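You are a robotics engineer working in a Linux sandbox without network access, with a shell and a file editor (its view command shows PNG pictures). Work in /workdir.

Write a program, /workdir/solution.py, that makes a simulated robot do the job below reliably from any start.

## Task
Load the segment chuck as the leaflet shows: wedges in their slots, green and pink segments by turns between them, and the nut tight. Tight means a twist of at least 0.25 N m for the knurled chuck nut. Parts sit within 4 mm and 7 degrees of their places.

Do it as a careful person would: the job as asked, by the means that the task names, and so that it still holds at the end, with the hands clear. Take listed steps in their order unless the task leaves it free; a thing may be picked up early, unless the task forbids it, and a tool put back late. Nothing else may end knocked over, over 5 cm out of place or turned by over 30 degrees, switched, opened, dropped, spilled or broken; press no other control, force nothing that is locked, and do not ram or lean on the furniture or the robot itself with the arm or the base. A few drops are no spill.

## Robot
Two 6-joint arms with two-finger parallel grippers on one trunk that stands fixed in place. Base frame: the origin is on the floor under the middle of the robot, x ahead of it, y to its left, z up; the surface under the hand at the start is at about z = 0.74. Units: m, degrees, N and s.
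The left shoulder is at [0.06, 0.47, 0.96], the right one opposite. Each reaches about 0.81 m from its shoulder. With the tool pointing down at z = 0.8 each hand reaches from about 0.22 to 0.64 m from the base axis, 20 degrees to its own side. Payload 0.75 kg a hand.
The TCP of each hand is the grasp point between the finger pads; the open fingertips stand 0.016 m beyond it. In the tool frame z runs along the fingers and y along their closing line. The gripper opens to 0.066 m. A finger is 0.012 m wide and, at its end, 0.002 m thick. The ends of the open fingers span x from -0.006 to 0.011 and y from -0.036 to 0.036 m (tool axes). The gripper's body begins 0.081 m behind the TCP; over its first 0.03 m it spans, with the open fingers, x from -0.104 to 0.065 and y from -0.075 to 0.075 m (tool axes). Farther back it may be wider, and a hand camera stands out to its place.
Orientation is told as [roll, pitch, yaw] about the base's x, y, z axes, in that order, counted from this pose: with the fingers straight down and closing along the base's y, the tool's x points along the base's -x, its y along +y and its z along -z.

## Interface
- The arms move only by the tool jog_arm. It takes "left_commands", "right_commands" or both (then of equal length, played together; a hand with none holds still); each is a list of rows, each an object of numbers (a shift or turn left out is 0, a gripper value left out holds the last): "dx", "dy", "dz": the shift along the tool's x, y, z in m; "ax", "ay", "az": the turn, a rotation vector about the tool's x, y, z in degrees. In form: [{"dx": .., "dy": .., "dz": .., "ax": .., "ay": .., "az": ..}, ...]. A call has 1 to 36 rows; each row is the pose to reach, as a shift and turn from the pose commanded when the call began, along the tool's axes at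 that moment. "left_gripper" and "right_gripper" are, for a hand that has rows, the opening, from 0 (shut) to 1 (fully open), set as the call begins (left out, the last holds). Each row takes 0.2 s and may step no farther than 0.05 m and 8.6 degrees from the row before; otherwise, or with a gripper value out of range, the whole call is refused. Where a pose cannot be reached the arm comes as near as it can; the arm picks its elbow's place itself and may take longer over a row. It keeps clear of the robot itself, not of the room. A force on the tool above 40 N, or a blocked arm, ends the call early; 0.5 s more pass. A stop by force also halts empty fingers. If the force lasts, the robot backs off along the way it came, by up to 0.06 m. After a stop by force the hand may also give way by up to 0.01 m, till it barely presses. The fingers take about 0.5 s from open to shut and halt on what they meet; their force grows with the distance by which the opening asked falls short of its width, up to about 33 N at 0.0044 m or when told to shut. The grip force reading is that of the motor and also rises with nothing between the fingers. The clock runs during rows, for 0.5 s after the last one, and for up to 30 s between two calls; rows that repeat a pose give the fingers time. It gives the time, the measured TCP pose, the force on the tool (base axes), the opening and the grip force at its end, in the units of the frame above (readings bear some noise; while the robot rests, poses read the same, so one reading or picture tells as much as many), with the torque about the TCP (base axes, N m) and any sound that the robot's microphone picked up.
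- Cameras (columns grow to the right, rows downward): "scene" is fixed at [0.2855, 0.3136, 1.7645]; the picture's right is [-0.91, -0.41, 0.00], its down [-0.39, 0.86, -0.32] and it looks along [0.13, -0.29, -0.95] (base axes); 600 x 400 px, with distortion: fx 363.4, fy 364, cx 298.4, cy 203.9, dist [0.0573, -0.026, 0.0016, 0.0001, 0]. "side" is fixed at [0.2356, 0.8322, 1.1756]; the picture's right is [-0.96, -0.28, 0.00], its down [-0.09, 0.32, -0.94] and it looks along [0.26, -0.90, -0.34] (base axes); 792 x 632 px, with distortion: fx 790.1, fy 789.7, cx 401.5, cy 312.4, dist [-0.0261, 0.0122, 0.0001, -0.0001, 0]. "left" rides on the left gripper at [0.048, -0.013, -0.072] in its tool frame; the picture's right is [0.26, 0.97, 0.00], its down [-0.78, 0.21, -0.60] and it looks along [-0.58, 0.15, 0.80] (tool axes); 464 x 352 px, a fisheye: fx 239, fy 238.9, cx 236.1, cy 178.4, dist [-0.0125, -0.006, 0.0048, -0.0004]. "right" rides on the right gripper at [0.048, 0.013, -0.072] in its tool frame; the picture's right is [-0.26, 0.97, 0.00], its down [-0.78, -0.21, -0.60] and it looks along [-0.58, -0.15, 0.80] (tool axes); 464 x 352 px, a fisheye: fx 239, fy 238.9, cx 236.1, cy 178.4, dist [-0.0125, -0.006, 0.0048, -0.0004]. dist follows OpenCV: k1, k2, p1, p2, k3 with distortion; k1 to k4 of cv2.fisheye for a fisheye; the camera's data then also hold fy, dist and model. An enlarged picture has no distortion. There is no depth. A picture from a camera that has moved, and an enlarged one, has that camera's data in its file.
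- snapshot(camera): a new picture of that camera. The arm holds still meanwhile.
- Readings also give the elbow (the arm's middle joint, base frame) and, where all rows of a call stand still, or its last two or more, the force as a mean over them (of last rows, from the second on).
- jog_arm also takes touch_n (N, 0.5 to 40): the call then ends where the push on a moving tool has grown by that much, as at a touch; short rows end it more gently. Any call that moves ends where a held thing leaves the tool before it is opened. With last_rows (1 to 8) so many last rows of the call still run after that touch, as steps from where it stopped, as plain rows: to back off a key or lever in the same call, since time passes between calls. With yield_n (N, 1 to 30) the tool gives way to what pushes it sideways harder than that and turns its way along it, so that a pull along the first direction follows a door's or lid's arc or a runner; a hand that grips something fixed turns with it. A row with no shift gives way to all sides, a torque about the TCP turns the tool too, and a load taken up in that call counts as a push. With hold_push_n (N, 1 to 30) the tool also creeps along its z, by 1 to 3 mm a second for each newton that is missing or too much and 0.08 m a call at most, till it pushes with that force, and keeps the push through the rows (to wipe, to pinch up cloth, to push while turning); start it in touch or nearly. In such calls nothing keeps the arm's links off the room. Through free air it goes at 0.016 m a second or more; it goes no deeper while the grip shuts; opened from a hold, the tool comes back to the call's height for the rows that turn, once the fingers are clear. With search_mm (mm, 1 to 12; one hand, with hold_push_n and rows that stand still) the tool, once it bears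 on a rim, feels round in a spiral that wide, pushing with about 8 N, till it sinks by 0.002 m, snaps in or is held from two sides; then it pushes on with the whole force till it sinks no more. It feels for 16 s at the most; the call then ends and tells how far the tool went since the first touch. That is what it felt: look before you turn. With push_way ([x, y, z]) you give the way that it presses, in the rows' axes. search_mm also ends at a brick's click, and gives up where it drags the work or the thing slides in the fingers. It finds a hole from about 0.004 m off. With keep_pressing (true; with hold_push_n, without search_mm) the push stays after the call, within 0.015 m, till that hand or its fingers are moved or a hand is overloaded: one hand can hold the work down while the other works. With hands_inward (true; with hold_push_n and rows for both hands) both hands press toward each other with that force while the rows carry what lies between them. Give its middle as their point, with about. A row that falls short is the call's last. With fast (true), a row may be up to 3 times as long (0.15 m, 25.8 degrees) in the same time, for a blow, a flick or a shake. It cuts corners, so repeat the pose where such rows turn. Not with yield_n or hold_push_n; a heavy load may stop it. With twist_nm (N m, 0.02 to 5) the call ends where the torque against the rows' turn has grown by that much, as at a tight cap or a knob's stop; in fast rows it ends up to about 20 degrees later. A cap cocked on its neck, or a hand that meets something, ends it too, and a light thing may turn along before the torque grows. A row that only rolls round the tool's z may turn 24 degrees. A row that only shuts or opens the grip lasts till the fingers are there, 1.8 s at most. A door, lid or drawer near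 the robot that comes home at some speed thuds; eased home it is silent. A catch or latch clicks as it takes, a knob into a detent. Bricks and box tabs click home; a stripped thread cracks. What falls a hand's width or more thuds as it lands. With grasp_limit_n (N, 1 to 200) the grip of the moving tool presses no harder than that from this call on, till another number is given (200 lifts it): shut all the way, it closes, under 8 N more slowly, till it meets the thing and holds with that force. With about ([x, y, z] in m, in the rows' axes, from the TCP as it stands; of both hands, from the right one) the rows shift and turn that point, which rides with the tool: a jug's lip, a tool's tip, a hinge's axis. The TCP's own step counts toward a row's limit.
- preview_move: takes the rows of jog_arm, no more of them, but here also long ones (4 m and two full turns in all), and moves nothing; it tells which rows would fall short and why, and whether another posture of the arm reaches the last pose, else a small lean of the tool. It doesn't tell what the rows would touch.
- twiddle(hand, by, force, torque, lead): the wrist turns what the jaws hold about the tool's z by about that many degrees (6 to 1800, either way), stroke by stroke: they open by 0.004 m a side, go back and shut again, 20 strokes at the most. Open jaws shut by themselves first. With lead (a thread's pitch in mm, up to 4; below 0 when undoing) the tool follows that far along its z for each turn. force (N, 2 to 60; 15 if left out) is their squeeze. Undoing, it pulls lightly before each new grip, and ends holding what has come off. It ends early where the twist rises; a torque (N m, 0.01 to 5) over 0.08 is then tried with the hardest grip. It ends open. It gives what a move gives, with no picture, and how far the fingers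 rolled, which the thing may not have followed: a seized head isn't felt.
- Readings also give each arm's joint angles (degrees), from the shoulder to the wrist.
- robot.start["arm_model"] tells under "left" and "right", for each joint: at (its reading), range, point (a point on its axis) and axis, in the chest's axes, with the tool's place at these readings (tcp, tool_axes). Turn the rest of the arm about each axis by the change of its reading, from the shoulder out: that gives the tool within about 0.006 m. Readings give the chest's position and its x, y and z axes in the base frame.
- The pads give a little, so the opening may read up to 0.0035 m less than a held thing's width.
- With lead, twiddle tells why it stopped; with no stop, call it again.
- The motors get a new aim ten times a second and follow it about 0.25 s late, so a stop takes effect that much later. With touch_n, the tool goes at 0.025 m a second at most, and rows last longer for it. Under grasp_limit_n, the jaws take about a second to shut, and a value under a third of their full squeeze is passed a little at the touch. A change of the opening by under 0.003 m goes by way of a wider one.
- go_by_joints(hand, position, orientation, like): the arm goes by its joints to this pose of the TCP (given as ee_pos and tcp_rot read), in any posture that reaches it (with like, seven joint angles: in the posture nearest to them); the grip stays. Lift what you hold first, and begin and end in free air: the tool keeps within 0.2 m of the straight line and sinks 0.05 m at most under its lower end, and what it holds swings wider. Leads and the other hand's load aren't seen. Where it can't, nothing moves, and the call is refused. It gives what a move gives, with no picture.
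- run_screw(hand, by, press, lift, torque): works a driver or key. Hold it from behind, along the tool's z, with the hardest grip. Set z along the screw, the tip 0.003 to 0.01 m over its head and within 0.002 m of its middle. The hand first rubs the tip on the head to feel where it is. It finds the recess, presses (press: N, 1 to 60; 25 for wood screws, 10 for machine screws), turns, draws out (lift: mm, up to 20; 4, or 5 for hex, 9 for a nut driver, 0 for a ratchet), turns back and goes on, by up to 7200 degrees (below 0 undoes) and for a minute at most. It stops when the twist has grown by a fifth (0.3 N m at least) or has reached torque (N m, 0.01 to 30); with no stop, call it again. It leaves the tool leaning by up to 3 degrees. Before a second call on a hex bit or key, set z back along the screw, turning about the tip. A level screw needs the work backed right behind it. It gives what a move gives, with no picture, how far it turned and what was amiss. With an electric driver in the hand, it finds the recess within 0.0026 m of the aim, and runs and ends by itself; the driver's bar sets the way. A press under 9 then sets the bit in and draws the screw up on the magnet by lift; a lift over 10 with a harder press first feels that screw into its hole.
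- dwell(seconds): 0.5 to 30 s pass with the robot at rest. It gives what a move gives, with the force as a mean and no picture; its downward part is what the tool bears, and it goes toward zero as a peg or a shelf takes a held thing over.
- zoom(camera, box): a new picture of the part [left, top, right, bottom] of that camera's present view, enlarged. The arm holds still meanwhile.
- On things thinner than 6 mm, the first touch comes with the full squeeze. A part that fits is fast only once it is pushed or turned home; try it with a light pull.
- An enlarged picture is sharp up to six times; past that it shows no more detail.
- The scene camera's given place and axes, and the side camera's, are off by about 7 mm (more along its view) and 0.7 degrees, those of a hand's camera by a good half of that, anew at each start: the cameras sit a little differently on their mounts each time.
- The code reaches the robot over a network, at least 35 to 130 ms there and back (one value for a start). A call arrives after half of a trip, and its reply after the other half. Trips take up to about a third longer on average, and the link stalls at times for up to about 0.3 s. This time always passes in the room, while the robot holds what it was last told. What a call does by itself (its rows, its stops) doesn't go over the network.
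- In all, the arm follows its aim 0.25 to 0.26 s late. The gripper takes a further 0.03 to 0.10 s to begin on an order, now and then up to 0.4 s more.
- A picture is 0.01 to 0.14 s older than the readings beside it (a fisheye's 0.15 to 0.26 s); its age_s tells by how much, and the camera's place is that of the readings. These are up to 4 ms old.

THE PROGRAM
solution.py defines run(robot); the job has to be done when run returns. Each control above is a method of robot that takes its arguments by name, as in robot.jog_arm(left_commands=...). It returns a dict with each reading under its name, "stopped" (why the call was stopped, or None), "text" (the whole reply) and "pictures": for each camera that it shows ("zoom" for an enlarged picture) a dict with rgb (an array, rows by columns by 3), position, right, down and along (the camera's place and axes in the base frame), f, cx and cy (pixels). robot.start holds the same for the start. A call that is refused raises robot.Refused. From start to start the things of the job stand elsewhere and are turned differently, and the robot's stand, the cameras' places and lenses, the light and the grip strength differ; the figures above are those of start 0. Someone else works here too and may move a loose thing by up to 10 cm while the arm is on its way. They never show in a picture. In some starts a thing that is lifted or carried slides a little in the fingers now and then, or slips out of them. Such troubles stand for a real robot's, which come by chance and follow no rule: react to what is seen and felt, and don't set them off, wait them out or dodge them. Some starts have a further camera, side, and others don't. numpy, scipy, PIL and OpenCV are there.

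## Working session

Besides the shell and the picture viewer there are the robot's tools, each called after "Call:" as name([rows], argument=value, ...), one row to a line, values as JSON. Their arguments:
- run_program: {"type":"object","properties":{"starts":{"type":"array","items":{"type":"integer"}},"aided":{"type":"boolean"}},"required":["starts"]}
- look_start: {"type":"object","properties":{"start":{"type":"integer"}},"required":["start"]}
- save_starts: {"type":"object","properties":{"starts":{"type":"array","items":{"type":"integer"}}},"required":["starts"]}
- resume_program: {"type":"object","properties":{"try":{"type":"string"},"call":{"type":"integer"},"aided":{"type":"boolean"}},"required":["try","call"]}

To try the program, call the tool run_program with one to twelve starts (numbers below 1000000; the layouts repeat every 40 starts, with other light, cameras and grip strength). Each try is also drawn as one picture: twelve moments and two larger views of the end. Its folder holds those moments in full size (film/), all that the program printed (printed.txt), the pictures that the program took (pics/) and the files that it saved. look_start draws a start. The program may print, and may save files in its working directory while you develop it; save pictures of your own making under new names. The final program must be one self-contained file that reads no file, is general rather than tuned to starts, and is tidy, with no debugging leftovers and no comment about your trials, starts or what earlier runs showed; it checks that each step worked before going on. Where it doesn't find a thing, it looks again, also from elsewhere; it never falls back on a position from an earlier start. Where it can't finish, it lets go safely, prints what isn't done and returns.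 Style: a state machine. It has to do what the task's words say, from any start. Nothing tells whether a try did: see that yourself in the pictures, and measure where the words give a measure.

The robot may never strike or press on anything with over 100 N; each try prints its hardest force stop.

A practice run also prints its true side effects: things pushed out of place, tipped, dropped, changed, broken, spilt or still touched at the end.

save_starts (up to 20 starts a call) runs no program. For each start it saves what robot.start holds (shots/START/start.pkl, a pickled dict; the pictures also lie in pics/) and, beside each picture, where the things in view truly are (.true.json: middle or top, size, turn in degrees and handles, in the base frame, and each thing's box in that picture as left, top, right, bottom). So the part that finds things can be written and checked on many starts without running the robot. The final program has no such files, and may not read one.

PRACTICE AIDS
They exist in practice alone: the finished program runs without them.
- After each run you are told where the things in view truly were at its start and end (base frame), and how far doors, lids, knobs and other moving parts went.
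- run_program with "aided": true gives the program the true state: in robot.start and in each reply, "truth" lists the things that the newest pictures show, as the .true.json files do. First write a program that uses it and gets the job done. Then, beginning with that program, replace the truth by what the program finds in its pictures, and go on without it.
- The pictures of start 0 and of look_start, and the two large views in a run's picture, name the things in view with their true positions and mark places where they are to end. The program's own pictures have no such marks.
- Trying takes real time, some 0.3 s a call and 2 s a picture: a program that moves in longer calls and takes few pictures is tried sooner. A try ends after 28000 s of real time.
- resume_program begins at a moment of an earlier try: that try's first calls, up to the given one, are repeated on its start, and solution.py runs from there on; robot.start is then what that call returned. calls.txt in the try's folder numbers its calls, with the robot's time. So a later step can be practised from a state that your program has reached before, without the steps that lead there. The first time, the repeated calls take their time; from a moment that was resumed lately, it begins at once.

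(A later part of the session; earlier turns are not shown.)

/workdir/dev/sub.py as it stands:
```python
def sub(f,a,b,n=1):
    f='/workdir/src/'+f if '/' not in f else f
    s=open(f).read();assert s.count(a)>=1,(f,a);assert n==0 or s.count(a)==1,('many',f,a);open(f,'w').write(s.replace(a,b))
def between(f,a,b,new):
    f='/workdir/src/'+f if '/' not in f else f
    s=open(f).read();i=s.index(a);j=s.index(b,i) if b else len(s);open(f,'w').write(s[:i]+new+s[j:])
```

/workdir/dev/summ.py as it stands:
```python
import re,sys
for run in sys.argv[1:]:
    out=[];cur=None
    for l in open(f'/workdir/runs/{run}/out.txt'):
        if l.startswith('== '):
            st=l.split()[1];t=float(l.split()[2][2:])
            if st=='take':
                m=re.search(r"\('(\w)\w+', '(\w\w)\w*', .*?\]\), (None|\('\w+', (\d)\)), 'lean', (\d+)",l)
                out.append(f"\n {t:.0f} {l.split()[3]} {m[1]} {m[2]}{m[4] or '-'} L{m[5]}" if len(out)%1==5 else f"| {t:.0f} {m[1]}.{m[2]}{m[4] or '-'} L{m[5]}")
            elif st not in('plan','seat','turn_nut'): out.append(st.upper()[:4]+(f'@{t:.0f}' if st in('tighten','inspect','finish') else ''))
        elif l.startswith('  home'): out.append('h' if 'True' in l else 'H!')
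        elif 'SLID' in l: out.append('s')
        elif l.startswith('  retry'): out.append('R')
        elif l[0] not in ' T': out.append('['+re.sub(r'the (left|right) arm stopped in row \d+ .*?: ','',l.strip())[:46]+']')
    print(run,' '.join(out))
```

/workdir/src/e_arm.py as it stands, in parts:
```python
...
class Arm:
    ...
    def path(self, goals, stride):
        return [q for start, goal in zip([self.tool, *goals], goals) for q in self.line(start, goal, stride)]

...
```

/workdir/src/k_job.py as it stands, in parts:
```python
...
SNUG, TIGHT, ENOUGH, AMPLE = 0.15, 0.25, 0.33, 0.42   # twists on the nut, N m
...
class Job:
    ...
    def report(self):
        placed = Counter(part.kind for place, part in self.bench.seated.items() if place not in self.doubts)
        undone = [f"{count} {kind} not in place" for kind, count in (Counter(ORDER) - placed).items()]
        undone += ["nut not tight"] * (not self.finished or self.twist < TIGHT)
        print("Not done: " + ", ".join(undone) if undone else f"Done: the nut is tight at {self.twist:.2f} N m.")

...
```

Call:
run_program(starts=[123,138,156,146,154,159,128,131,142,149], aided=true)

```text
start 123: the program ran to its end; ended at 976 s after 580 calls; force stops 0; side effects: none; picture: runs/017_start123/film.png
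truly, at the start (base frame, m): chuck body middle [0.51, -0.098, 0.787], turned -93.0 degrees; brass wedge middle [0.613, -0.287, 0.755], turned -16.0 degrees; coarse grinding segment middle [0.598, 0.083, 0.782], turned 127.0 degrees; brass wedge middle [0.595, -0.337, 0.755], turned -1.0 degrees; fine grinding segment middle [0.414, 0.068, 0.782], turned -167.0 degrees; brass wedge middle [0.582, -0.388, 0.755], turned 3.0 degrees; coarse grinding segment middle [0.707, 0.195, 0.782], turned -159.0 degrees; brass wedge middle [0.521, -0.266, 0.755], turned 5.0 degrees; fine grinding segment middle [0.61, 0.207, 0.782], turned 177.0 degrees; brass wedge middle [0.498, -0.362, 0.755], turned -30.0 degrees; coarse grinding segment middle [0.609, 0.303, 0.782], turned -173.0 degrees; brass wedge middle [0.508, -0.49, 0.755], turned 46.0 degrees; fine grinding segment middle [0.547, 0.198, 0.782], turned -41.0 degrees; clamp plate middle [0.396, 0.301, 0.753], turned 68.0 degrees; thrust collar middle [0.369, -0.202, 0.744], turned -127.0 degrees; knurled chuck nut middle [0.393, -0.354, 0.749], turned 78.0 degrees
truly, at the end (base frame, m): chuck body middle [0.379, -0.043, 0.787], turned -94.0 degrees; brass wedge middle [0.437, -0.016, 0.771], turned 25.0 degrees; coarse grinding segment middle [0.424, 0.02, 0.798], turned 55.0 degrees; brass wedge middle [0.383, 0.021, 0.771], turned 86.0 degrees; fine grinding segment middle [0.456, -0.05, 0.798], turned -4.0 degrees; brass wedge middle [0.326, -0.007, 0.771], turned 147.0 degrees; coarse grinding segment middle [0.412, -0.113, 0.798], turned -64.0 degrees; brass wedge middle [0.322, -0.071, 0.771], turned -154.0 degrees; fine grinding segment middle [0.336, -0.108, 0.798], turned -124.0 degrees; brass wedge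 middle [0.431, -0.08, 0.771], turned -34.0 degrees; coarse grinding segment middle [0.301, -0.039, 0.798], turned 176.0 degrees; brass wedge middle [0.374, -0.107, 0.771], turned -94.0 degrees; fine grinding segment middle [0.345, 0.025, 0.798], turned 116.0 degrees; clamp plate middle [0.379, -0.044, 0.799], turned 119.0 degrees; thrust collar middle [0.379, -0.044, 0.816], turned -49.0 degrees; knurled chuck nut middle [0.379, -0.043, 0.83], turned -55.0 degrees
Traceback (most recent call last):; TypeError: can't multiply sequence by non-int of type 'numpy.bool'; ;

start 138: the program ran to its end; ended at 1077 s after 705 calls; force stops 0; side effects: none; picture: runs/017_start138/film.png
truly, at the start (base frame, m): chuck body middle [0.495, 0.026, 0.787], turned -84.0 degrees; brass wedge middle [0.632, -0.154, 0.755], turned -5.0 degrees; coarse grinding segment middle [0.618, 0.188, 0.782], turned 179.0 degrees; brass wedge middle [0.621, -0.258, 0.755], turned -61.0 degrees; fine grinding segment middle [0.568, 0.198, 0.782], turned -168.0 degrees; brass wedge middle [0.74, -0.299, 0.755], turned -36.0 degrees; coarse grinding segment middle [0.612, 0.309, 0.782], turned -165.0 degrees; brass wedge middle [0.473, -0.202, 0.755], turned -21.0 degrees; fine grinding segment middle [0.514, 0.302, 0.782], turned 179.0 degrees; brass wedge middle [0.397, -0.158, 0.755], turned -19.0 degrees; coarse grinding segment middle [0.64, 0.404, 0.782], turned -39.0 degrees; brass wedge middle [0.506, -0.371, 0.755], turned 131.0 degrees; fine grinding segment middle [0.544, 0.41, 0.782], turned 159.0 degrees; clamp plate middle [0.4, 0.308, 0.753], turned 139.0 degrees; thrust collar middle [0.365, -0.229, 0.744], turned 166.0 degrees; knurled chuck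 nut middle [0.496, -0.279, 0.749], turned 75.0 degrees
truly, at the end (base frame, m): chuck body middle [0.377, -0.016, 0.787], turned -81.0 degrees; brass wedge middle [0.318, 0.007, 0.771], turned 160.0 degrees; coarse grinding segment middle [0.618, 0.188, 0.782], turned 179.0 degrees; brass wedge middle [0.437, -0.04, 0.771], turned -22.0 degrees; fine grinding segment middle [0.568, 0.198, 0.782], turned -168.0 degrees; brass wedge middle [0.367, 0.047, 0.771], turned 99.0 degrees; coarse grinding segment middle [0.612, 0.309, 0.782], turned -165.0 degrees; brass wedge middle [0.328, -0.057, 0.771], turned -141.0 degrees; fine grinding segment middle [0.514, 0.302, 0.782], turned 179.0 degrees; brass wedge middle [0.418, 0.154, 0.75], turned 136.0 degrees; coarse grinding segment middle [0.64, 0.404, 0.782], turned -39.0 degrees; brass wedge middle [0.387, -0.079, 0.771], turned -81.0 degrees; fine grinding segment middle [0.544, 0.41, 0.782], turned 159.0 degrees; clamp plate middle [0.4, 0.308, 0.753], turned 139.0 degrees; thrust collar middle [0.365, -0.229, 0.744], turned 166.0 degrees; knurled chuck nut middle [0.496, -0.279, 0.749], turned 75.0 degrees
found within reach.; Not done: 1 wedge not in place, 3 green not in place, 3 pink not in place, 1 plate not in; END --p--- [1.1 1. ] BAD green:251mm/110 pink:217mm/123 green:327mm/126 pink:269mm/110;

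start 156: the program ran to its end; ended at 1009 s after 649 calls; force stops 0; side effects: none; picture: runs/017_start156/film.png
truly, at the start (base frame, m): chuck body middle [0.557, 0.041, 0.787], turned -180.0 degrees; brass wedge middle [0.621, -0.124, 0.755], turned -22.0 degrees; coarse grinding segment middle [0.61, 0.199, 0.782], turned 146.0 degrees; brass wedge middle [0.601, -0.228, 0.755], turned 22.0 degrees; fine grinding segment middle [0.524, 0.193, 0.782], turned -171.0 degrees; brass wedge middle [0.595, -0.342, 0.755], turned -12.0 degrees; coarse grinding segment middle [0.586, 0.313, 0.782], turned 178.0 degrees; brass wedge middle [0.492, -0.131, 0.755], turned -145.0 degrees; fine grinding segment middle [0.511, 0.294, 0.782], turned 84.0 degrees; brass wedge middle [0.404, -0.121, 0.755], turned -10.0 degrees; coarse grinding segment middle [0.614, 0.404, 0.782], turned -156.0 degrees; brass wedge middle [0.508, -0.323, 0.755], turned 24.0 degrees; fine grinding segment middle [0.495, 0.384, 0.782], turned 2.0 degrees; clamp plate middle [0.389, 0.433, 0.753], turned -164.0 degrees; thrust collar middle [0.388, 0.138, 0.744], turned -70.0 degrees; knurled chuck nut middle [0.403, -0.202, 0.749], turned 76.0 degrees
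truly, at the end (base frame, m): chuck body middle [0.373, -0.047, 0.787], turned -179.0 degrees; brass wedge middle [0.404, 0.009, 0.771], turned 61.0 degrees; coarse grinding segment middle [0.442, -0.083, 0.798], turned -28.0 degrees; brass wedge middle [0.438, -0.045, 0.771], turned 2.0 degrees; fine grinding segment middle [0.377, -0.124, 0.798], turned -89.0 degrees; brass wedge middle [0.34, 0.008, 0.771], turned 121.0 degrees; coarse grinding segment middle [0.308, -0.089, 0.798], turned -149.0 degrees; brass wedge middle [0.343, -0.103, 0.771], turned -118.0 degrees; fine grinding segment middle [0.44, -0.007, 0.798], turned 32.0 degrees; brass wedge middle [0.407, -0.102, 0.771], turned -58.0 degrees; coarse grinding segment middle [0.372, 0.029, 0.798], turned 91.0 degrees; brass wedge middle [0.31, -0.049, 0.771], turned -178.0 degrees; fine grinding segment middle [0.306, -0.012, 0.798], turned 151.0 degrees; clamp plate middle [0.374, -0.048, 0.799], turned 97.0 degrees; thrust collar middle [0.374, -0.048, 0.816], turned -39.0 degrees; knurled chuck nut middle [0.373, -0.047, 0.83], turned 144.0 degrees
Traceback (most recent call last):; TypeError: can't multiply sequence by non-int of type 'numpy.bool'; ;

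start 146: the program ran to its end; ended at 927 s after 579 calls; force stops 0; side effects: none; picture: runs/017_start146/film.png
truly, at the start (base frame, m): chuck body middle [0.552, -0.092, 0.787], turned -70.0 degrees; brass wedge middle [0.591, -0.295, 0.755], turned 124.0 degrees; coarse grinding segment middle [0.571, 0.102, 0.782], turned -155.0 degrees; brass wedge middle [0.613, -0.359, 0.755], turned 3.0 degrees; fine grinding segment middle [0.5, 0.088, 0.782], turned -159.0 degrees; brass wedge middle [0.601, -0.469, 0.755], turned 149.0 degrees; coarse grinding segment middle [0.608, 0.187, 0.782], turned 154.0 degrees; brass wedge middle [0.366, -0.152, 0.755], turned 34.0 degrees; fine grinding segment middle [0.633, 0.09, 0.782], turned 180.0 degrees; brass wedge middle [0.479, -0.364, 0.755], turned 106.0 degrees; coarse grinding segment middle [0.525, 0.221, 0.782], turned -108.0 degrees; brass wedge middle [0.485, -0.472, 0.755], turned 30.0 degrees; fine grinding segment middle [0.576, 0.344, 0.782], turned -180.0 degrees; clamp plate middle [0.371, 0.273, 0.753], turned 137.0 degrees; thrust collar middle [0.335, 0.062, 0.744], turned 10.0 degrees; knurled chuck nut middle [0.383, -0.402, 0.749], turned 113.0 degrees
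truly, at the end (base frame, m): chuck body middle [0.413, -0.056, 0.787], turned -72.0 degrees; brass wedge middle [0.37, -0.103, 0.771], turned -131.0 degrees; coarse grinding segment middle [0.34, -0.08, 0.798], turned -162.0 degrees; brass wedge middle [0.455, -0.008, 0.771], turned 48.0 degrees; fine grinding segment middle [0.355, -0.003, 0.798], turned 138.0 degrees; brass wedge middle [0.433, -0.117, 0.771], turned -72.0 degrees; coarse grinding segment middle [0.471, -0.107, 0.798], turned -42.0 degrees; brass wedge middle [0.475, -0.07, 0.771], turned -12.0 degrees; fine grinding segment middle [0.397, -0.131, 0.798], turned -102.0 degrees; brass wedge middle [0.392, 0.005, 0.771], turned 108.0 degrees; coarse grinding segment middle [0.429, 0.019, 0.798], turned 78.0 degrees; brass wedge middle [0.35, -0.041, 0.771], turned 168.0 degrees; fine grinding segment middle [0.487, -0.033, 0.798], turned 18.0 degrees; clamp plate middle [0.413, -0.056, 0.799], turned 33.0 degrees; thrust collar middle [0.413, -0.057, 0.816], turned 47.0 degrees; knurled chuck nut middle [0.413, -0.056, 0.83], turned 10.0 degrees
Trouble: the right arm stopped in row 9 (right hand): the held thing left the tool; the co; Traceback (most recent call last):; TypeError: can't multiply sequence by non-int of type 'numpy.bool'; ;

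start 154: the program ran to its end; ended at 1283 s after 787 calls; force stops 1, the hardest at 43 N; side effects: none; picture: runs/017_start154/film.png
truly, at the start (base frame, m): chuck body middle [0.524, -0.155, 0.787], turned -126.0 degrees; brass wedge middle [0.62, -0.348, 0.755], turned 16.0 degrees; coarse grinding segment middle [0.567, 0.047, 0.782], turned 175.0 degrees; brass wedge middle [0.67, -0.43, 0.755], turned 16.0 degrees; fine grinding segment middle [0.501, 0.033, 0.782], turned 179.0 degrees; brass wedge middle [0.624, -0.498, 0.755], turned -6.0 degrees; coarse grinding segment middle [0.638, 0.114, 0.782], turned 135.0 degrees; brass wedge middle [0.54, -0.327, 0.755], turned 3.0 degrees; fine grinding segment middle [0.429, 0.039, 0.782], turned -36.0 degrees; brass wedge middle [0.388, -0.35, 0.755], turned -5.0 degrees; coarse grinding segment middle [0.735, 0.203, 0.782], turned 110.0 degrees; brass wedge middle [0.444, -0.524, 0.755], turned 129.0 degrees; fine grinding segment middle [0.549, 0.277, 0.782], turned 175.0 degrees; clamp plate middle [0.397, 0.175, 0.753], turned -11.0 degrees; thrust collar middle [0.373, -0.475, 0.744], turned -122.0 degrees; knurled chuck nut middle [0.519, -0.42, 0.749], turned 61.0 degrees
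truly, at the end (base frame, m): chuck body middle [0.521, -0.152, 0.787], turned -127.0 degrees; brass wedge middle [0.495, -0.093, 0.771], turned 113.0 degrees; coarse grinding segment middle [0.459, -0.106, 0.798], turned 142.0 degrees; brass wedge middle [0.56, -0.1, 0.771], turned 54.0 degrees; fine grinding segment middle [0.45, -0.183, 0.798], turned -156.0 degrees; brass wedge middle [0.584, -0.16, 0.771], turned -7.0 degrees; coarse grinding segment middle [0.511, -0.229, 0.798], turned -97.0 degrees; brass wedge middle [0.458, -0.144, 0.771], turned 173.0 degrees; fine grinding segment middle [0.583, -0.198, 0.798], turned -37.0 degrees; brass wedge middle [0.482, -0.203, 0.771], turned -127.0 degrees; coarse grinding segment middle [0.592, -0.121, 0.798], turned 24.0 degrees; brass wedge middle [0.545, -0.21, 0.771], turned -67.0 degrees; fine grinding segment middle [0.53, -0.075, 0.798], turned 83.0 degrees; clamp plate middle [0.522, -0.152, 0.799], turned 91.0 degrees; thrust collar middle [0.522, -0.152, 0.816], turned 13.0 degrees; knurled chuck nut middle [0.521, -0.152, 0.83], turned 97.0 degrees
; Trouble: the right arm stopped in row 8 (right hand): the force on the tool passed its lim; Traceback (most recent call last):; TypeError: can't multiply sequence by non-int of type 'numpy.bool'; ;

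start 159: the program ran to its end; ended at 1012 s after 616 calls; force stops 0; side effects: none; picture: runs/017_start159/film.png
truly, at the start (base frame, m): chuck body middle [0.583, -0.011, 0.787], turned -3.0 degrees; brass wedge middle [0.669, -0.191, 0.755], turned -37.0 degrees; coarse grinding segment middle [0.577, 0.179, 0.782], turned -163.0 degrees; brass wedge middle [0.609, -0.275, 0.755], turned -1.0 degrees; fine grinding segment middle [0.46, 0.163, 0.782], turned -30.0 degrees; brass wedge middle [0.577, -0.351, 0.755], turned 40.0 degrees; coarse grinding segment middle [0.576, 0.306, 0.782], turned 165.0 degrees; brass wedge middle [0.539, -0.155, 0.755], turned -6.0 degrees; fine grinding segment middle [0.452, 0.292, 0.782], turned -164.0 degrees; brass wedge middle [0.419, -0.215, 0.755], turned -62.0 degrees; coarse grinding segment middle [0.665, 0.38, 0.782], turned -165.0 degrees; brass wedge middle [0.524, -0.267, 0.755], turned 6.0 degrees; fine grinding segment middle [0.626, 0.266, 0.782], turned 179.0 degrees; clamp plate middle [0.387, 0.017, 0.753], turned -93.0 degrees; thrust collar middle [0.416, -0.463, 0.744], turned -140.0 degrees; knurled chuck nut middle [0.403, -0.321, 0.749], turned 38.0 degrees
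truly, at the end (base frame, m): chuck body middle [0.384, -0.039, 0.787], turned -4.0 degrees; brass wedge middle [0.419, 0.014, 0.771], turned 56.0 degrees; coarse grinding segment middle [0.315, -0.075, 0.798], turned -154.0 degrees; brass wedge middle [0.448, -0.043, 0.771], turned -4.0 degrees; fine grinding segment middle [0.454, -0.006, 0.798], turned 26.0 degrees; brass wedge middle [0.348, -0.093, 0.771], turned -124.0 degrees; coarse grinding segment middle [0.389, 0.037, 0.798], turned 86.0 degrees; brass wedge middle [0.355, 0.018, 0.771], turned 117.0 degrees; fine grinding segment middle [0.319, 0.003, 0.798], turned 146.0 degrees; brass wedge middle [0.412, -0.097, 0.771], turned -65.0 degrees; coarse grinding segment middle [0.448, -0.083, 0.798], turned -35.0 degrees; brass wedge middle [0.321, -0.036, 0.771], turned 177.0 degrees; fine grinding segment middle [0.378, -0.116, 0.798], turned -94.0 degrees; clamp plate middle [0.384, -0.04, 0.799], turned -26.0 degrees; thrust collar middle [0.384, -0.04, 0.816], turned -175.0 degrees; knurled chuck nut middle [0.384, -0.039, 0.83], turned -153.0 degrees
Trouble: the fingers did not get round the pink.; Traceback (most recent call last):; TypeError: can't multiply sequence by non-int of type 'numpy.bool'; ;

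start 128: the program ran to its end; ended at 817 s after 504 calls; force stops 0; side effects: none; picture: runs/017_start128/film.png
truly, at the start (base frame, m): chuck body middle [0.4, -0.14, 0.787], turned 106.0 degrees; brass wedge middle [0.549, -0.32, 0.755], turned -1.0 degrees; coarse grinding segment middle [0.556, -0.021, 0.782], turned 173.0 degrees; brass wedge middle [0.539, -0.409, 0.755], turned 9.0 degrees; fine grinding segment middle [0.458, 0.04, 0.782], turned -165.0 degrees; brass wedge middle [0.555, -0.478, 0.755], turned -4.0 degrees; coarse grinding segment middle [0.581, 0.07, 0.782], turned -136.0 degrees; brass wedge middle [0.401, -0.344, 0.755], turned 122.0 degrees; fine grinding segment middle [0.495, 0.124, 0.782], turned -178.0 degrees; brass wedge middle [0.475, -0.342, 0.755], turned -34.0 degrees; coarse grinding segment middle [0.543, 0.174, 0.782], turned -180.0 degrees; brass wedge middle [0.448, -0.422, 0.755], turned 5.0 degrees; fine grinding segment middle [0.461, 0.262, 0.782], turned -161.0 degrees; clamp plate middle [0.354, 0.093, 0.753], turned 0.0 degrees; thrust collar middle [0.329, -0.443, 0.744], turned 46.0 degrees; knurled chuck nut middle [0.441, -0.49, 0.749], turned 147.0 degrees
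truly, at the end (base frame, m): chuck body middle [0.353, -0.081, 0.787], turned 106.0 degrees; brass wedge middle [0.398, -0.036, 0.771], turned 45.0 degrees; coarse grinding segment middle [0.409, -0.135, 0.798], turned -45.0 degrees; brass wedge middle [0.37, -0.142, 0.771], turned -75.0 degrees; fine grinding segment middle [0.334, -0.157, 0.798], turned -104.0 degrees; brass wedge middle [0.336, -0.019, 0.771], turned 106.0 degrees; coarse grinding segment middle [0.279, -0.104, 0.798], turned -164.0 degrees; brass wedge middle [0.415, -0.098, 0.771], turned -15.0 degrees; fine grinding segment middle [0.297, -0.027, 0.798], turned 136.0 degrees; brass wedge middle [0.309, -0.127, 0.771], turned -133.0 degrees; coarse grinding segment middle [0.372, -0.006, 0.798], turned 75.0 degrees; brass wedge middle [0.291, -0.066, 0.771], turned 166.0 degrees; fine grinding segment middle [0.428, -0.062, 0.798], turned 15.0 degrees; clamp plate middle [0.353, -0.082, 0.799], turned 50.0 degrees; thrust collar middle [0.354, -0.081, 0.816], turned -154.0 degrees; knurled chuck nut middle [0.353, -0.081, 0.83], turned 169.0 degrees
Traceback (most recent call last):; TypeError: can't multiply sequence by non-int of type 'numpy.bool'; ;

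start 131: the program ran to its end; ended at 870 s after 547 calls; force stops 0; side effects: none; picture: runs/017_start131/film.png
truly, at the start (base frame, m): chuck body middle [0.512, -0.032, 0.787], turned -176.0 degrees; brass wedge middle [0.615, -0.236, 0.755], turned -22.0 degrees; coarse grinding segment middle [0.627, 0.143, 0.782], turned 173.0 degrees; brass wedge middle [0.556, -0.34, 0.755], turned -11.0 degrees; fine grinding segment middle [0.402, 0.171, 0.782], turned -162.0 degrees; brass wedge middle [0.547, -0.439, 0.755], turned 19.0 degrees; coarse grinding segment middle [0.524, 0.176, 0.782], turned -88.0 degrees; brass wedge middle [0.37, -0.205, 0.755], turned -167.0 degrees; fine grinding segment middle [0.379, 0.258, 0.782], turned -156.0 degrees; brass wedge middle [0.455, -0.341, 0.755], turned -32.0 degrees; coarse grinding segment middle [0.633, 0.235, 0.782], turned 136.0 degrees; brass wedge middle [0.399, -0.431, 0.755], turned 17.0 degrees; fine grinding segment middle [0.456, 0.373, 0.782], turned 153.0 degrees; clamp plate middle [0.301, 0.01, 0.753], turned 88.0 degrees; thrust collar middle [0.32, -0.428, 0.744], turned 11.0 degrees; knurled chuck nut middle [0.493, -0.213, 0.749], turned 102.0 degrees
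truly, at the end (base frame, m): chuck body middle [0.347, 0.001, 0.787], turned -169.0 degrees; brass wedge middle [0.411, 0.012, 0.771], turned 11.0 degrees; coarse grinding segment middle [0.333, 0.077, 0.798], turned 102.0 degrees; brass wedge middle [0.368, 0.062, 0.771], turned 72.0 degrees; fine grinding segment middle [0.275, 0.025, 0.798], turned 161.0 degrees; brass wedge middle [0.306, 0.049, 0.771], turned 131.0 degrees; coarse grinding segment middle [0.29, -0.051, 0.798], turned -139.0 degrees; brass wedge middle [0.327, -0.06, 0.771], turned -109.0 degrees; fine grinding segment middle [0.363, -0.075, 0.798], turned -79.0 degrees; brass wedge middle [0.389, -0.047, 0.771], turned -49.0 degrees; coarse grinding segment middle [0.421, -0.025, 0.798], turned -19.0 degrees; brass wedge middle [0.285, -0.012, 0.771], turned -169.0 degrees; fine grinding segment middle [0.407, 0.05, 0.798], turned 41.0 degrees; clamp plate middle [0.347, 0.0, 0.799], turned 159.0 degrees; thrust collar middle [0.348, 0.001, 0.816], turned -155.0 degrees; knurled chuck nut middle [0.347, 0.001, 0.83], turned -153.0 degrees
Trouble: the wedge does not show as it should.; Traceback (most recent call last):; TypeError: can't multiply sequence by non-int of type 'numpy.bool'; ;

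start 142: the program ran to its end; ended at 1130 s after 665 calls; force stops 0; side effects: none; picture: runs/017_start142/film.png
truly, at the start (base frame, m): chuck body middle [0.456, -0.005, 0.787], turned -28.0 degrees; brass wedge middle [0.642, -0.164, 0.755], turned 121.0 degrees; coarse grinding segment middle [0.529, 0.181, 0.782], turned -174.0 degrees; brass wedge middle [0.624, -0.277, 0.755], turned 33.0 degrees; fine grinding segment middle [0.451, 0.191, 0.782], turned -167.0 degrees; brass wedge middle [0.504, -0.4, 0.755], turned -16.0 degrees; coarse grinding segment middle [0.545, 0.263, 0.782], turned 39.0 degrees; brass wedge middle [0.471, -0.201, 0.755], turned -7.0 degrees; fine grinding segment middle [0.485, 0.278, 0.782], turned -179.0 degrees; brass wedge middle [0.56, -0.295, 0.755], turned 94.0 degrees; coarse grinding segment middle [0.687, 0.387, 0.782], turned -177.0 degrees; brass wedge middle [0.473, -0.337, 0.755], turned 21.0 degrees; fine grinding segment middle [0.484, 0.406, 0.782], turned -144.0 degrees; clamp plate middle [0.357, 0.405, 0.753], turned -31.0 degrees; thrust collar middle [0.321, -0.283, 0.744], turned -131.0 degrees; knurled chuck nut middle [0.386, -0.2, 0.749], turned 84.0 degrees
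truly, at the end (base frame, m): chuck body middle [0.356, -0.017, 0.787], turned -29.0 degrees; brass wedge middle [0.355, 0.048, 0.771], turned 91.0 degrees; coarse grinding segment middle [0.32, -0.084, 0.798], turned -118.0 degrees; brass wedge middle [0.411, 0.016, 0.771], turned 31.0 degrees; fine grinding segment middle [0.398, -0.082, 0.798], turned -58.0 degrees; brass wedge middle [0.3, 0.014, 0.771], turned 152.0 degrees; coarse grinding segment middle [0.434, -0.015, 0.798], turned 2.0 degrees; brass wedge middle [0.413, -0.047, 0.771], turned -28.0 degrees; fine grinding segment middle [0.395, 0.051, 0.798], turned 61.0 degrees; brass wedge middle [0.358, -0.08, 0.771], turned -88.0 degrees; coarse grinding segment middle [0.316, 0.048, 0.798], turned 121.0 degrees; brass wedge middle [0.302, -0.05, 0.771], turned -148.0 degrees; fine grinding segment middle [0.28, -0.019, 0.798], turned -178.0 degrees; clamp plate middle [0.356, -0.016, 0.799], turned 12.0 degrees; thrust collar middle [0.357, -0.016, 0.816], turned 20.0 degrees; knurled chuck nut middle [0.356, -0.017, 0.83], turned 101.0 degrees
ble: the fingers did not get round the green.; Trouble: the pink does not show as it should.; Traceback (most recent call last):; TypeError: can't multiply sequence by non-int of type 'numpy.bool'; ;

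start 149: the program ran to its end; ended at 940 s after 602 calls; force stops 0; side effects: none; picture: runs/017_start149/film.png
truly, at the start (base frame, m): chuck body middle [0.487, -0.066, 0.787], turned -13.0 degrees; brass wedge middle [0.534, -0.245, 0.755], turned -12.0 degrees; coarse grinding segment middle [0.563, 0.146, 0.782], turned 150.0 degrees; brass wedge middle [0.644, -0.235, 0.755], turned -64.0 degrees; fine grinding segment middle [0.409, 0.134, 0.782], turned 167.0 degrees; brass wedge middle [0.623, -0.336, 0.755], turned 21.0 degrees; coarse grinding segment middle [0.555, 0.248, 0.782], turned -145.0 degrees; brass wedge middle [0.42, -0.255, 0.755], turned -35.0 degrees; fine grinding segment middle [0.479, 0.261, 0.782], turned -4.0 degrees; brass wedge middle [0.467, -0.321, 0.755], turned -7.0 degrees; coarse grinding segment middle [0.595, 0.371, 0.782], turned 172.0 degrees; brass wedge middle [0.309, -0.256, 0.755], turned -131.0 degrees; fine grinding segment middle [0.515, 0.402, 0.782], turned 172.0 degrees; clamp plate middle [0.354, 0.262, 0.753], turned 2.0 degrees; thrust collar middle [0.307, -0.083, 0.744], turned -166.0 degrees; knurled chuck nut middle [0.324, -0.337, 0.749], turned 50.0 degrees
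truly, at the end (base frame, m): chuck body middle [0.338, -0.007, 0.787], turned -12.0 degrees; brass wedge middle [0.401, -0.021, 0.771], turned -12.0 degrees; coarse grinding segment middle [0.281, 0.043, 0.798], turned 138.0 degrees; brass wedge middle [0.381, 0.041, 0.771], turned 48.0 degrees; fine grinding segment middle [0.265, -0.032, 0.798], turned -162.0 degrees; brass wedge middle [0.319, 0.054, 0.771], turned 108.0 degrees; coarse grinding segment middle [0.324, -0.083, 0.798], turned -102.0 degrees; brass wedge middle [0.276, 0.006, 0.771], turned 169.0 degrees; fine grinding segment middle [0.396, -0.058, 0.798], turned -42.0 degrees; brass wedge middle [0.359, -0.068, 0.771], turned -72.0 degrees; coarse grinding segment middle [0.413, 0.016, 0.798], turned 18.0 degrees; brass wedge middle [0.296, -0.055, 0.771], turned -131.0 degrees; fine grinding segment middle [0.354, 0.068, 0.798], turned 78.0 degrees; clamp plate middle [0.339, -0.008, 0.799], turned 39.0 degrees; thrust collar middle [0.338, -0.007, 0.816], turned 66.0 degrees; knurled chuck nut middle [0.338, -0.007, 0.83], turned -32.0 degrees
Traceback (most recent call last):; TypeError: can't multiply sequence by non-int of type 'numpy.bool'; ;
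```

```bash
cd /workdir && python3 - <<'EOF'
import sys;sys.path.insert(0,'dev')
from sub import *
sub('k_job.py','''        undone += ["nut not tight"] * (not self.finished or self.twist < TIGHT)
''','''        if not self.finished or self.twist < TIGHT:
            undone.append("nut not tight")
''')
EOF
python3 dev/summ.py $(ls runs|grep ^017) | grep -v "^ *File\|^Trace" | cut -c1-900
```

```text
017_start123 SURV SEAR CALI SEAR SEAR | 51 l.pi- L8 SET_ | 75 l.ch- L40 DRAG SURV SEAR SEAR | 125 r.we4 L0 s h | 164 r.we3 L0 h | 204 r.we5 L0 h | 235 r.we2 L8 s s s s h | 293 r.we1 L16 s s h | 345 r.we0 L16 h | 376 l.gr2 L15 h | 422 l.gr0 L24 h | 471 l.gr- L48 SET_ | 508 r.gr4 L32 h | 550 l.pi1 L0 h | 596 l.pi3 L32 h | 629 l.pi5 L32 s s s s h SURV SEAR | 702 l.pl0 L16 h | 747 r.co0 L0 s h | 790 r.nu0 L0 STAR TIGH@936 FINI@961 SURV SEAR []
017_start128 SURV SEAR CALI SEAR | 36 l.ch- L32 DRAG SURV SEAR | 75 r.we5 L0 s s s s h | 117 r.we3 L0 h | 154 r.we4 L0 h | 189 r.we0 L0 h | 228 r.we2 L8 h | 266 r.we1 L8 h | 296 l.gr1 L1 h | 340 l.gr3 L24 s h | 373 r.gr5 L24 h | 412 l.pi2 L7 h | 457 l.pi0 L25 h | 494 r.pi4 L32 h SURV SEAR | 544 l.pl0 L24 h | 582 r.co0 L0 h | 623 r.nu0 L0 STAR TIGH@749 TIGH@767 TIGH@789 FINI@803 SURV SEAR []
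017_start131 SURV SEAR CALI SEAR | 37 l.pl- L0 SET_ | 71 l.ch- L24 DRAG SURV SEAR | 114 r.we4 L0 h | 149 r.we3 L0 h | 182 r.we5 L0 h | 210 r.we2 L8 h | 243 r.we1 L16 RECO SURV SEAR | 263 r.we1 L16 s h | 298 r.we0 L24 h | 330 l.gr3 L16 h | 373 l.gr5 L32 h | 417 l.gr1 L24 h | 493 l.pi2 L8 h | 523 l.pi0 L8 h | 558 l.pi4 L24 SET_ | 588 r.pi4 L32 h SURV SEAR | 630 l.pl0 L8 h | 668 r.co0 L8 h | 708 r.nu0 L0 s STAR TIGH@831 TIGH@849 FINI@855 SURV SEAR []
017_start138 SURV SEAR CALI SEAR | 37 r.ch- L16 DRAG SURV SEAR | 72 r.we4 L0 h | 121 r.we5 L0 h | 157 r.we3 L0 s h | 194 l.we- L7 SET_ s s RECO SURV SEAR SEAR | 261 r.we2 L32 RECO SURV SEAR SEAR | 308 r.we3 L8 s s h | 359 r.we0 L16 h | 394 r.we- L37 RECO SURV SEAR SEAR | 440 r.we- L44 RECO SURV SEAR SEAR | 495 r.we- L44 RECO SURV SEAR SEAR | 548 r.we- L48 SET_ | 600 r.we2 L16 s s s H! H! H! SET_ s | 696 r.we2 L16 s H! s h RECO SURV SEAR SEAR | 765 r.we- L31 SET_ s s | 810 r.we2 L16 h RECO SURV SEAR SEAR RECO SURV SEAR SEAR RECO SURV SEAR SEAR RECO SURV SEAR SEAR RECO SURV SEAR SEAR RECO SURV SEAR SEAR RECO SURV SEAR SEAR RECO SURV SEAR SEAR RECO SURV SEAR SEAR RECO SURV SEAR [Not done: 1 wedge not in place, 3 green not in] [END --p--- [1.1 1. ] BAD green:251mm/110 pink:]
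017_start142 SURV SEAR CALI SEAR | 37 r.ch- L0 DRAG SURV SEAR | 73 r.we3 L0 h | 113 r.we4 L0 s h | 148 r.we2 L8 h | 181 r.we5 L8 s s h | 216 r.we0 L24 h | 260 r.we- L24 SET_ | 288 r.we1 L16 s h | 319 l.gr3 L23 h | 371 l.gr5 L23 h | 406 l.gr1 L24 RECO SURV SEAR | 431 l.gr1 L16 h | 472 l.pi0 L8 RECO SURV SEAR SEAR SEAR SEAR SEAR SEAR SEAR SEAR | 558 l.gr- L34 SET_ | 592 l.pi- L42 SET_ | 628 l.pi- L50 SET_ | 662 l.gr1 L0 h | 699 l.pi2 L7 h | 736 l.pi0 L8 h | 771 l.pi- L8 SET_ | 807 r.pi4 L24 H! s h SURV SEAR | 898 l.pl0 L15 h | 937 r.co0 L0 s h | 978 r.nu0 L0 STAR TIGH@1103 FINI@1115 SURV SEAR []
017_start146 SURV SEAR CALI SEAR | 36 r.we- L0 SET_ | 60 r.ch- L8 DRAG SURV SEAR | 104 r.we3 L0 h | 141 r.we5 L8 h | 180 r.we4 L8 h | 211 r.we0 L16 RECO SURV SEAR | 240 r.we0 L16 h | 278 r.we2 L16 H! H! h | 339 r.we1 L16 h | 371 l.gr1 L8 h | 419 l.gr3 L24 h | 455 l.gr- L16 SET_ | 484 r.gr5 L32 h | 530 l.pi2 L8 h | 571 l.pi0 L32 s h | 607 l.pi- L31 SET_ | 641 r.pi4 L32 h SURV SEAR | 690 l.pl0 L24 s h | 733 l.co0 L24 h | 766 r.nu0 L0 STAR TIGH@902 FINI@912 SURV SEAR []
017_start149 SURV SEAR CALI SEAR | 37 r.co- L0 SET_ | 60 l.ch- L24 DRAG SURV SEAR | 109 r.we4 L0 h | 143 r.we5 L0 h | 174 r.we3 L0 h | 208 r.we0 L8 h | 237 r.we2 L16 h | 275 r.we- L24 SET_ | 300 r.we1 L16 s s s s H! SET_ s | 357 r.we1 L16 h | 386 l.gr0 L16 s s h | 464 l.gr4 L24 h | 528 l.gr2 L17 h | 563 l.pi1 L8 h | 601 l.pi3 L8 h | 633 l.pi5 L17 h SURV SEAR | 674 l.pl0 L8 h | 708 r.co0 L0 s s h | 767 r.nu0 L0 STAR TIGH@906 FINI@926 SURV SEAR []
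017_start154 SURV SEAR CALI SEAR | 37 l.pi- L24 SET_ s | 68 l.pi- L8 SET_ | 102 r.ch- L16 DRAG SURV SEAR | 130 r.ch- L16 DRAG SURV SEAR | 161 r.ch- L16 DRAG SURV SEAR | 191 r.we4 L0 h | 250 r.we3 L0 h | 285 r.we5 L1 h | 324 r.we2 L16 RECO SURV SEAR | 344 r.we0 L24 s h | 392 r.we2 L16 h | 428 r.we1 L32 h | 466 l.gr2 L40 h | 533 l.gr- L32 SET_ s | 573 r.gr4 L0 h | 616 l.gr- L48 SET_ | 661 r.gr0 L32 h | 716 l.pi- L8 SET_ s | 750 r.pi3 L8 s s s h | 809 l.pi- L8 SET_ | 844 r.pi5 L16 h | 889 l.pi- L8 SET_ | 920 r.pi1 L24 h SURV SEAR | 973 r.pl0 L48 RECO SET_ | 1038 r.pl0 L16 h | 1073 r.co0 L8 h | 1129 r.nu0 L0 STAR TIGH@1262 FINI@1267 SURV SEAR []
017_start156 SURV SEAR CALI SEAR | 36 r.we- L0 SET_ | 64 r.ch- L32 DRAG SURV SEAR | 111 r.we5 L0 h | 144 r.we3 L0 h | 180 r.we4 L8 h | 214 r.we2 L8 s s h | 273 r.we0 L16 s h | 306 r.we- L32 SET_ | 335 r.we1 L16 h | 368 l.gr1 L1 h | 413 l.gr3 L24 h | 451 l.gr- L20 SET_ s | 486 r.gr5 L32 h | 527 l.pi2 L8 h | 570 l.pi0 L16 h | 602 l.pi- L1 SET_ | 637 r.pi4 L32 h SURV SEAR | 707 l.pl0 L16 s SET_ | 784 l.pl0 L16 h | 820 l.co0 L16 h | 852 r.nu0 L0 STAR TIGH@979 FINI@994 SURV SEAR []
017_start159 SURV SEAR CALI SEAR | 36 l.pl- L8 SET_ | 71 r.ch- L32 DRAG SURV SEAR | 117 r.we5 L0 h | 150 r.we4 L0 h | 188 r.we3 L0 h | 222 r.we0 L16 h | 256 r.we2 L16 h | 289 r.we- L40 SET_ | 323 r.we1 L16 h | 354 l.gr1 L8 h | 401 l.gr3 L24 h | 435 l.gr- L24 SET_ | 471 l.gr5 L41 s s s s s h | 571 l.pi2 L8 h | 614 l.pi0 L24 h | 648 l.pi- L24 SET_ | 673 r.pi4 L32 RECO SURV SEAR | 714 r.pi4 L32 h SURV SEAR | 760 l.pl0 L16 h | 802 r.co0 L0 h | 852 r.nu0 L0 STAR TIGH@983 FINI@997 SURV SEAR []
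```

```bash
cd /workdir && grep -n -A14 "^== drag" runs/017_start154/out.txt | cut -c1-190 | head -34; grep -A12 "^== drag" runs/017_start146/out.txt | cut -c1-190 | head -14
```

```text
62:== drag t=116.5 c63 
63-    mv c64 6r to [454.1 -85.5  39.5] err [ 15.4 -15.5   0.1] dq [ 2.5  0.1 -0.2 -1.   0.2  3.1] eq [-2.07  0.05 -0.17 -0.54  0.34 -0.55] F [5.4, -15.0, -6.2] g 9.2
64-  !! call 65 stopped in row 6 (right hand): the arm was blocked; the commanded pose is now the measured one []
65-    mv c68 7r to [454.1 -86.8  65.1] err [ 0.  -1.  -4.4] dq [ 0.  -3.1 -0.6  0.3  3.6 -0.4] eq [-0.04  0.75 -0.67 -0.05  0.76  0.23] F [0.1, -0.2, -3.0] g 26.2
66-== survey t=124.2 c68 
67-    mv c69 28r to [ 229.  -637.   246.3] err [-0.8  3.1 -4.7] dq [-86.9 -64.   50.    4.3  28.6  -7.2] eq [-0.1  -0.46  1.3   0.64 -1.08 -0.58] F [-0.9, 1.9, -1.5] g 26.2
68-  found 15 [] missing {} hints [] doubts set() lost False chuck [0.515, -0.16] edge 0.289 2.1s
69-== search t=130.4 c78 
70-== plan t=130.4 c78 
71-== take t=130.4 c78 ('right', 'chuck', array([ 0.51, -0.16]), None, 'lean', 16, 'w', 0.008, 'cost', np.float64(7.3))
72-    mv c79 21r to [456.  -85.6 139.9] err [2.  0.2 4.3] dq [ 86.5  58.  -53.6  -2.7 -20.2   4. ] eq [ 0.11 -0.08 -0.67 -0.79  0.57  0.81] F [-3.0, -3.7, 0.3] g 26.2
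73-  look 17 c80 r  cam [ 0.3  0.1  0.8 -0.   0.  -0. ] ch0.83/560 pl0.86/110 0.2s
74-    mv c81 7r to [454.8 -83.9  68.5] err [0.9 2.  0.8] dq [-0.1  5.6  4.4  0.5 -9.9 -0.3] eq [ 0.13  0.14 -0.38 -0.22 -0.03 -0.15] F [-0.6, 0.3, 1.2] g 26.2
75-  look 18 c82 r  cam [-0.3 -1.3 -0.1 -0.2  0.1 -0.1] ch0.81/294 gr0.89/79 0.1s
76-    mv c83 6r to [451.  -86.9  38.1] err [-3.  -1.2 -1.3] dq [-0.2  2.9  0.3  0.3 -2.8  0.3] eq [ 0.06 -0.32  0.89  0.3  -0.44 -0.3 ] F [0.0, -1.5, 1.6] g 26.2
--
78:== drag t=146.9 c85 
79-    mv c86 6r to [452.8 -86.   39.5] err [ 14.8 -15.7   0. ] dq [ 2.5  0.1 -0.2 -1.   0.2  3.1] eq [-2.02 -0.03  0.02 -0.63  0.24 -0.62] F [5.9, -12.1, -3.9] g 9.4
80-  !! call 87 stopped in row 6 (right hand): the arm was blocked; the commanded pose is now the measured one []
81-    mv c90 7r to [450.9 -85.8  65. ] err [-1.3 -1.3 -4.7] dq [-0.  -3.1 -0.6  0.3  3.6 -0.4] eq [-0.01  0.5  -0.08  0.09  0.29  0.01] F [0.3, 0.5, -2.5] g 26.4
82-== survey t=154.7 c90 
83-    mv c91 28r to [ 229.4 -639.5  251.1] err [-0.6  0.5  0.6] dq [-87.  -63.5  49.2   4.6  29.4  -7.8] eq [-0.   -0.38  0.2   0.   -0.1   0.12] F [-0.9, 1.2, -1.8] g 26.4
84-  found 15 [] missing {} hints [] doubts set() lost False chuck [0.513, -0.158] edge 0.289 1.9s
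85-== search t=161.0 c100 
86-== plan t=161.0 c100 
87-== take t=161.0 c100 ('right', 'chuck', array([ 0.51, -0.16]), None, 'lean', 16, 'w', 0.008, 'cost', np.float64(7.4))
88-    mv c101 21r to [453.9 -85.5 135.6] err [ 1.8 -2.3  0. ] dq [ 86.6  58.  -52.8  -2.2 -20.9   3.5] eq [-0.17  0.02 -0.05 -0.41  0.18  0.61] F [-3.1, -3.1, 0.1] g 26.4
89-  look 19 c102 r  cam [-0.2  1.   0.2  0.1  0.3 -0.1] ch0.83/549 pl0.86/107 0.2s
90-    mv c103 7r to [452.5 -80.9  69.2] err [0.5 2.4 1.7] dq [ 0.3  5.6  3.9 -0.2 -9.7  0.5] eq [ 0.19  0.04 -0.36 -0.23  0.01 -0.07] F [0.8, 0.3, 1.2] g 26.4
91-  look 20 c104 r  cam [-0.5 -1.3  0.3 -0.2  0.1 -0.2] ch0.80/294 gr0.88/83 0.1s
92-    mv c105 7r to [448.8 -84.6  37.2] err [-3.3 -1.5 -2.1] dq [-0.2  3.   0.4  0.3 -2.8  0.2] eq [ 0.04 -0.08  0.52  0.37  0.12 -0.24] F [-0.2, -1.4, 1.8] g 26.4
--
94:== drag t=177.0 c107 
95-    mv c108 6r to [452.7 -82.5  39.5] err [ 15.4 -15.4   0. ] dq [ 2.5  0.1 -0.2 -1.   0.2  3.1] eq [-1.96 -0.01  0.02 -0.97  0.08 -0.41] F [2.7, -15.3, -5.4] g 8.8
== drag t=76.8 c44 
    mv c45 6r to [449.6 -75.8  40. ] err [17.8 -6.7  0.5] dq [ 2.  -2.2  4.4 -0.1 -2.4  1.9] eq [-1.63  0.42 -0.84 -0.47 -1.11 -0.74] F [22.7, 5.0, -10.6] g 9.0
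    mv c46 6r to [431.2 -72.3  40. ] err [ 2.3 -4.   0.6] dq [ 1.9 -0.7  1.4  0.4  0.8  1. ] eq [-0.34 -0.18  0.19 -0.42  0.21  0.5 ] F [18.9, 1.2, -11.5] g 9.2
    mv c47 6r to [415.4 -68.2  40.3] err [ 4.6 -4.7  0.9] dq [ 2.2 -1.5  3.1  0.3 -2.   1.2] eq [-0.58 -0.11 -0.   -0.42  0.24  0.72] F [17.3, -1.6, -10.2] g 9.2
    mv c48 6r to [398.2 -63.4  40.4] err [ 3.3 -4.1  1. ] dq [ 2.2 -1.2  2.6  0.3 -1.7  0.9] eq [-0.52 -0.17  0.11 -0.11  0.27  0.13] F [19.2, -1.3, -6.2] g 9.2
    mv c49 6r to [378.1 -54.9  40.6] err [ 0.3 -0.1  1.2] dq [ 2.4 -1.1  2.5 -0.1 -1.7  1.7] eq [ 0.04  0.04 -0.38 -0.32  0.61  0.13] F [16.9, -2.9, -6.3] g 9.3
    mv c50 6r to [357.2 -49.4  40.6] err [ 0.3 -0.3  1.2] dq [ 2.3 -1.4  3.2  0.1 -2.2  2.2] eq [-0.02 -0.31  0.36 -0.06 -0.36 -0.13] F [19.3, -2.7, -3.9] g 9.2
    mv c51 6r to [337.6 -42.7  41.1] err [1.6 0.8 1.7] dq [ 2.4 -0.9  2.1 -0.2 -1.   2.6] eq [-0.14 -0.11 -0.14  0.14 -0.09 -0.2 ] F [17.5, -2.3, -6.2] g 9.2
    mv c52 6r to [315.1 -37.2  41.1] err [-0.9  1.   1.7] dq [ 2.5 -0.9  2.1 -0.5 -1.   2.7] eq [ 0.09 -0.4   0.46  0.26 -0.61  0.16] F [17.9, -0.8, -3.2] g 9.1
    mv c53 5r to [312.9 -37.   41.2] err [ 9.8 -2.2  1.8] dq [ 1.4 -0.2  0.7 -0.5 -0.   1.5] eq [-0.99  0.06 -0.51 -0.34  0.05 -0.14] F [22.3, 1.9, -2.5] g 9.2
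    mv c56 7r to [315.5 -40.1  69.3] err [ 0.9 -1.6 -1.6] dq [ 0.  -3.3 -0.7 -0.2  3.9  0.3] eq [-0.01  0.02  0.3  -0.56 -0.32  0.3 ] F [1.6, -0.5, -2.1] g 25.8
== survey t=97.5 c56 
    mv c57 30r to [ 229.7 -635.8  247. ] err [-0.3  4.5 -3. ] dq [-103.2  -57.1   38.5   -2.4   26.1   22.9] eq [-0.62 -0.03  0.64  1.65  0.09 -1.42] F [-1.5, 1.5, -1.5] g 25.8
```

```bash
cd /workdir && grep -n "^== \|^Trouble\|found\|truth \[\|!!" runs/017_start138/out.txt | sed -n '14,75p' | grep -v "== plan\|== seat\|== recover\|== surv" | cut -c1-230
```

```text
70:== take t=120.6 c75 ('right', 'wedge', array([ 0.51, -0.39]), ('slot', 5), 'lean', 0, 'w', np.float64(0.022), 'cost', np.float64(2.2))
97:== take t=156.9 c99 ('right', 'wedge', array([ 0.4 , -0.17]), ('slot', 3), 'lean', 0, 'w', np.float64(0.022), 'cost', np.float64(3.1))
122:== take t=193.8 c121 ('left', 'wedge', array([ 0.32, -0.01]), None, 'lean', 7, 'w', np.float64(0.022), 'cost', np.float64(14.5))
134:== set_down t=222.0 c134 
143:Trouble: the wedge does not show as it should.
148:  found 12 [] missing {'wedge': 1} hints [[0.42, 0.15], [0.6, 0.64], [0.77, 0.64]] doubts set() lost False chuck [0.382, -0.025] edge 0.299 2.2s
149:== search t=247.6 c157 
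154:  found 1 [('wedge', [0.423, 0.146, 0.75], 90, True)] missing {} hints [] doubts set() lost False chuck [0.382, -0.025] edge 0.299 0.3s
155:  truth [('wedge', [0.418, 0.154, 0.75], 90)]
156:== search t=261.3 c161 
160:== take t=261.3 c161 ('right', 'wedge', array([ 0.64, -0.16]), ('slot', 2), 'lean', 32, 'w', np.float64(0.022), 'cost', np.float64(7.1))
166:Trouble: the wedge does not show as it should.
171:  found 12 [] missing {'wedge': 1} hints [[0.42, 0.15], [0.77, 0.64], [0.6, 0.64]] doubts set() lost False chuck [0.382, -0.025] edge 0.299 2.4s
172:== search t=294.3 c182 
177:  found 1 [('wedge', [0.423, 0.146, 0.75], 90, True)] missing {} hints [] doubts set() lost False chuck [0.382, -0.025] edge 0.299 0.3s
178:  truth [('wedge', [0.418, 0.154, 0.75], 90)]
179:== search t=308.5 c186 
183:== take t=308.5 c186 ('right', 'wedge', array([ 0.59, -0.2 ]), ('slot', 3), 'lean', 8, 'w', np.float64(0.022), 'cost', np.float64(4.5))
213:== take t=358.8 c214 ('right', 'wedge', array([ 0.63, -0.27]), ('slot', 0), 'lean', 16, 'w', np.float64(0.022), 'cost', np.float64(8.0))
239:== take t=393.9 c236 ('right', 'wedge', array([ 0.75, -0.31]), None, 'lean', 37, 'w', np.float64(0.034), 'cost', np.float64(30.8))
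250:Trouble: the fingers did not close on the wedge.
255:  found 10 [] missing {'wedge': 1} hints [[0.42, 0.15], [0.76, 0.64], [0.6, 0.64]] doubts set() lost False chuck [0.382, -0.025] edge 0.299 2.1s
256:== search t=426.1 c262 
261:  found 1 [('wedge', [0.423, 0.146, 0.75], 90, True)] missing {} hints [] doubts set() lost False chuck [0.382, -0.025] edge 0.299 0.3s
262:  truth [('wedge', [0.418, 0.154, 0.75], 90)]
263:== search t=439.8 c266 
267:== take t=439.8 c266 ('right', 'wedge', array([ 0.76, -0.31]), None, 'lean', 44, 'w', np.float64(0.034), 'cost', np.float64(34.3))
279:  !! call 280 stopped in row 4 (right hand): the held thing left the tool; the commanded pose is now the measured one []
280:Trouble: the right arm stopped in row 4 (right hand): the held thing left the tool; the commanded pose is now the measured one.
285:  found 10 [] missing {'wedge': 1} hints [[0.42, 0.15], [0.77, 0.64], [0.6, 0.64]] doubts set() lost False chuck [0.382, -0.025] edge 0.299 2.1s
286:== search t=480.8 c295 
291:  found 1 [('wedge', [0.423, 0.146, 0.75], 90, True)] missing {} hints [] doubts set() lost False chuck [0.382, -0.025] edge 0.299 0.3s
292:  truth [('wedge', [0.418, 0.154, 0.75], 90)]
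293:== search t=494.6 c299 
297:== take t=494.6 c299 ('right', 'wedge', array([ 0.77, -0.31]), None, 'lean', 44, 'w', np.float64(0.034), 'cost', np.float64(34.8))
307:  !! call 311 stopped in row 4 (right hand): the held thing left the tool; the commanded pose is now the measured one []
308:Trouble: the right arm stopped in row 4 (right hand): the held thing left the tool; the commanded pose is now the measured one.
313:  found 10 [] missing {'wedge': 1} hints [[0.42, 0.15], [0.6, 0.64], [0.76, 0.64]] doubts set() lost False chuck [0.382, -0.025] edge 0.299 2.1s
```

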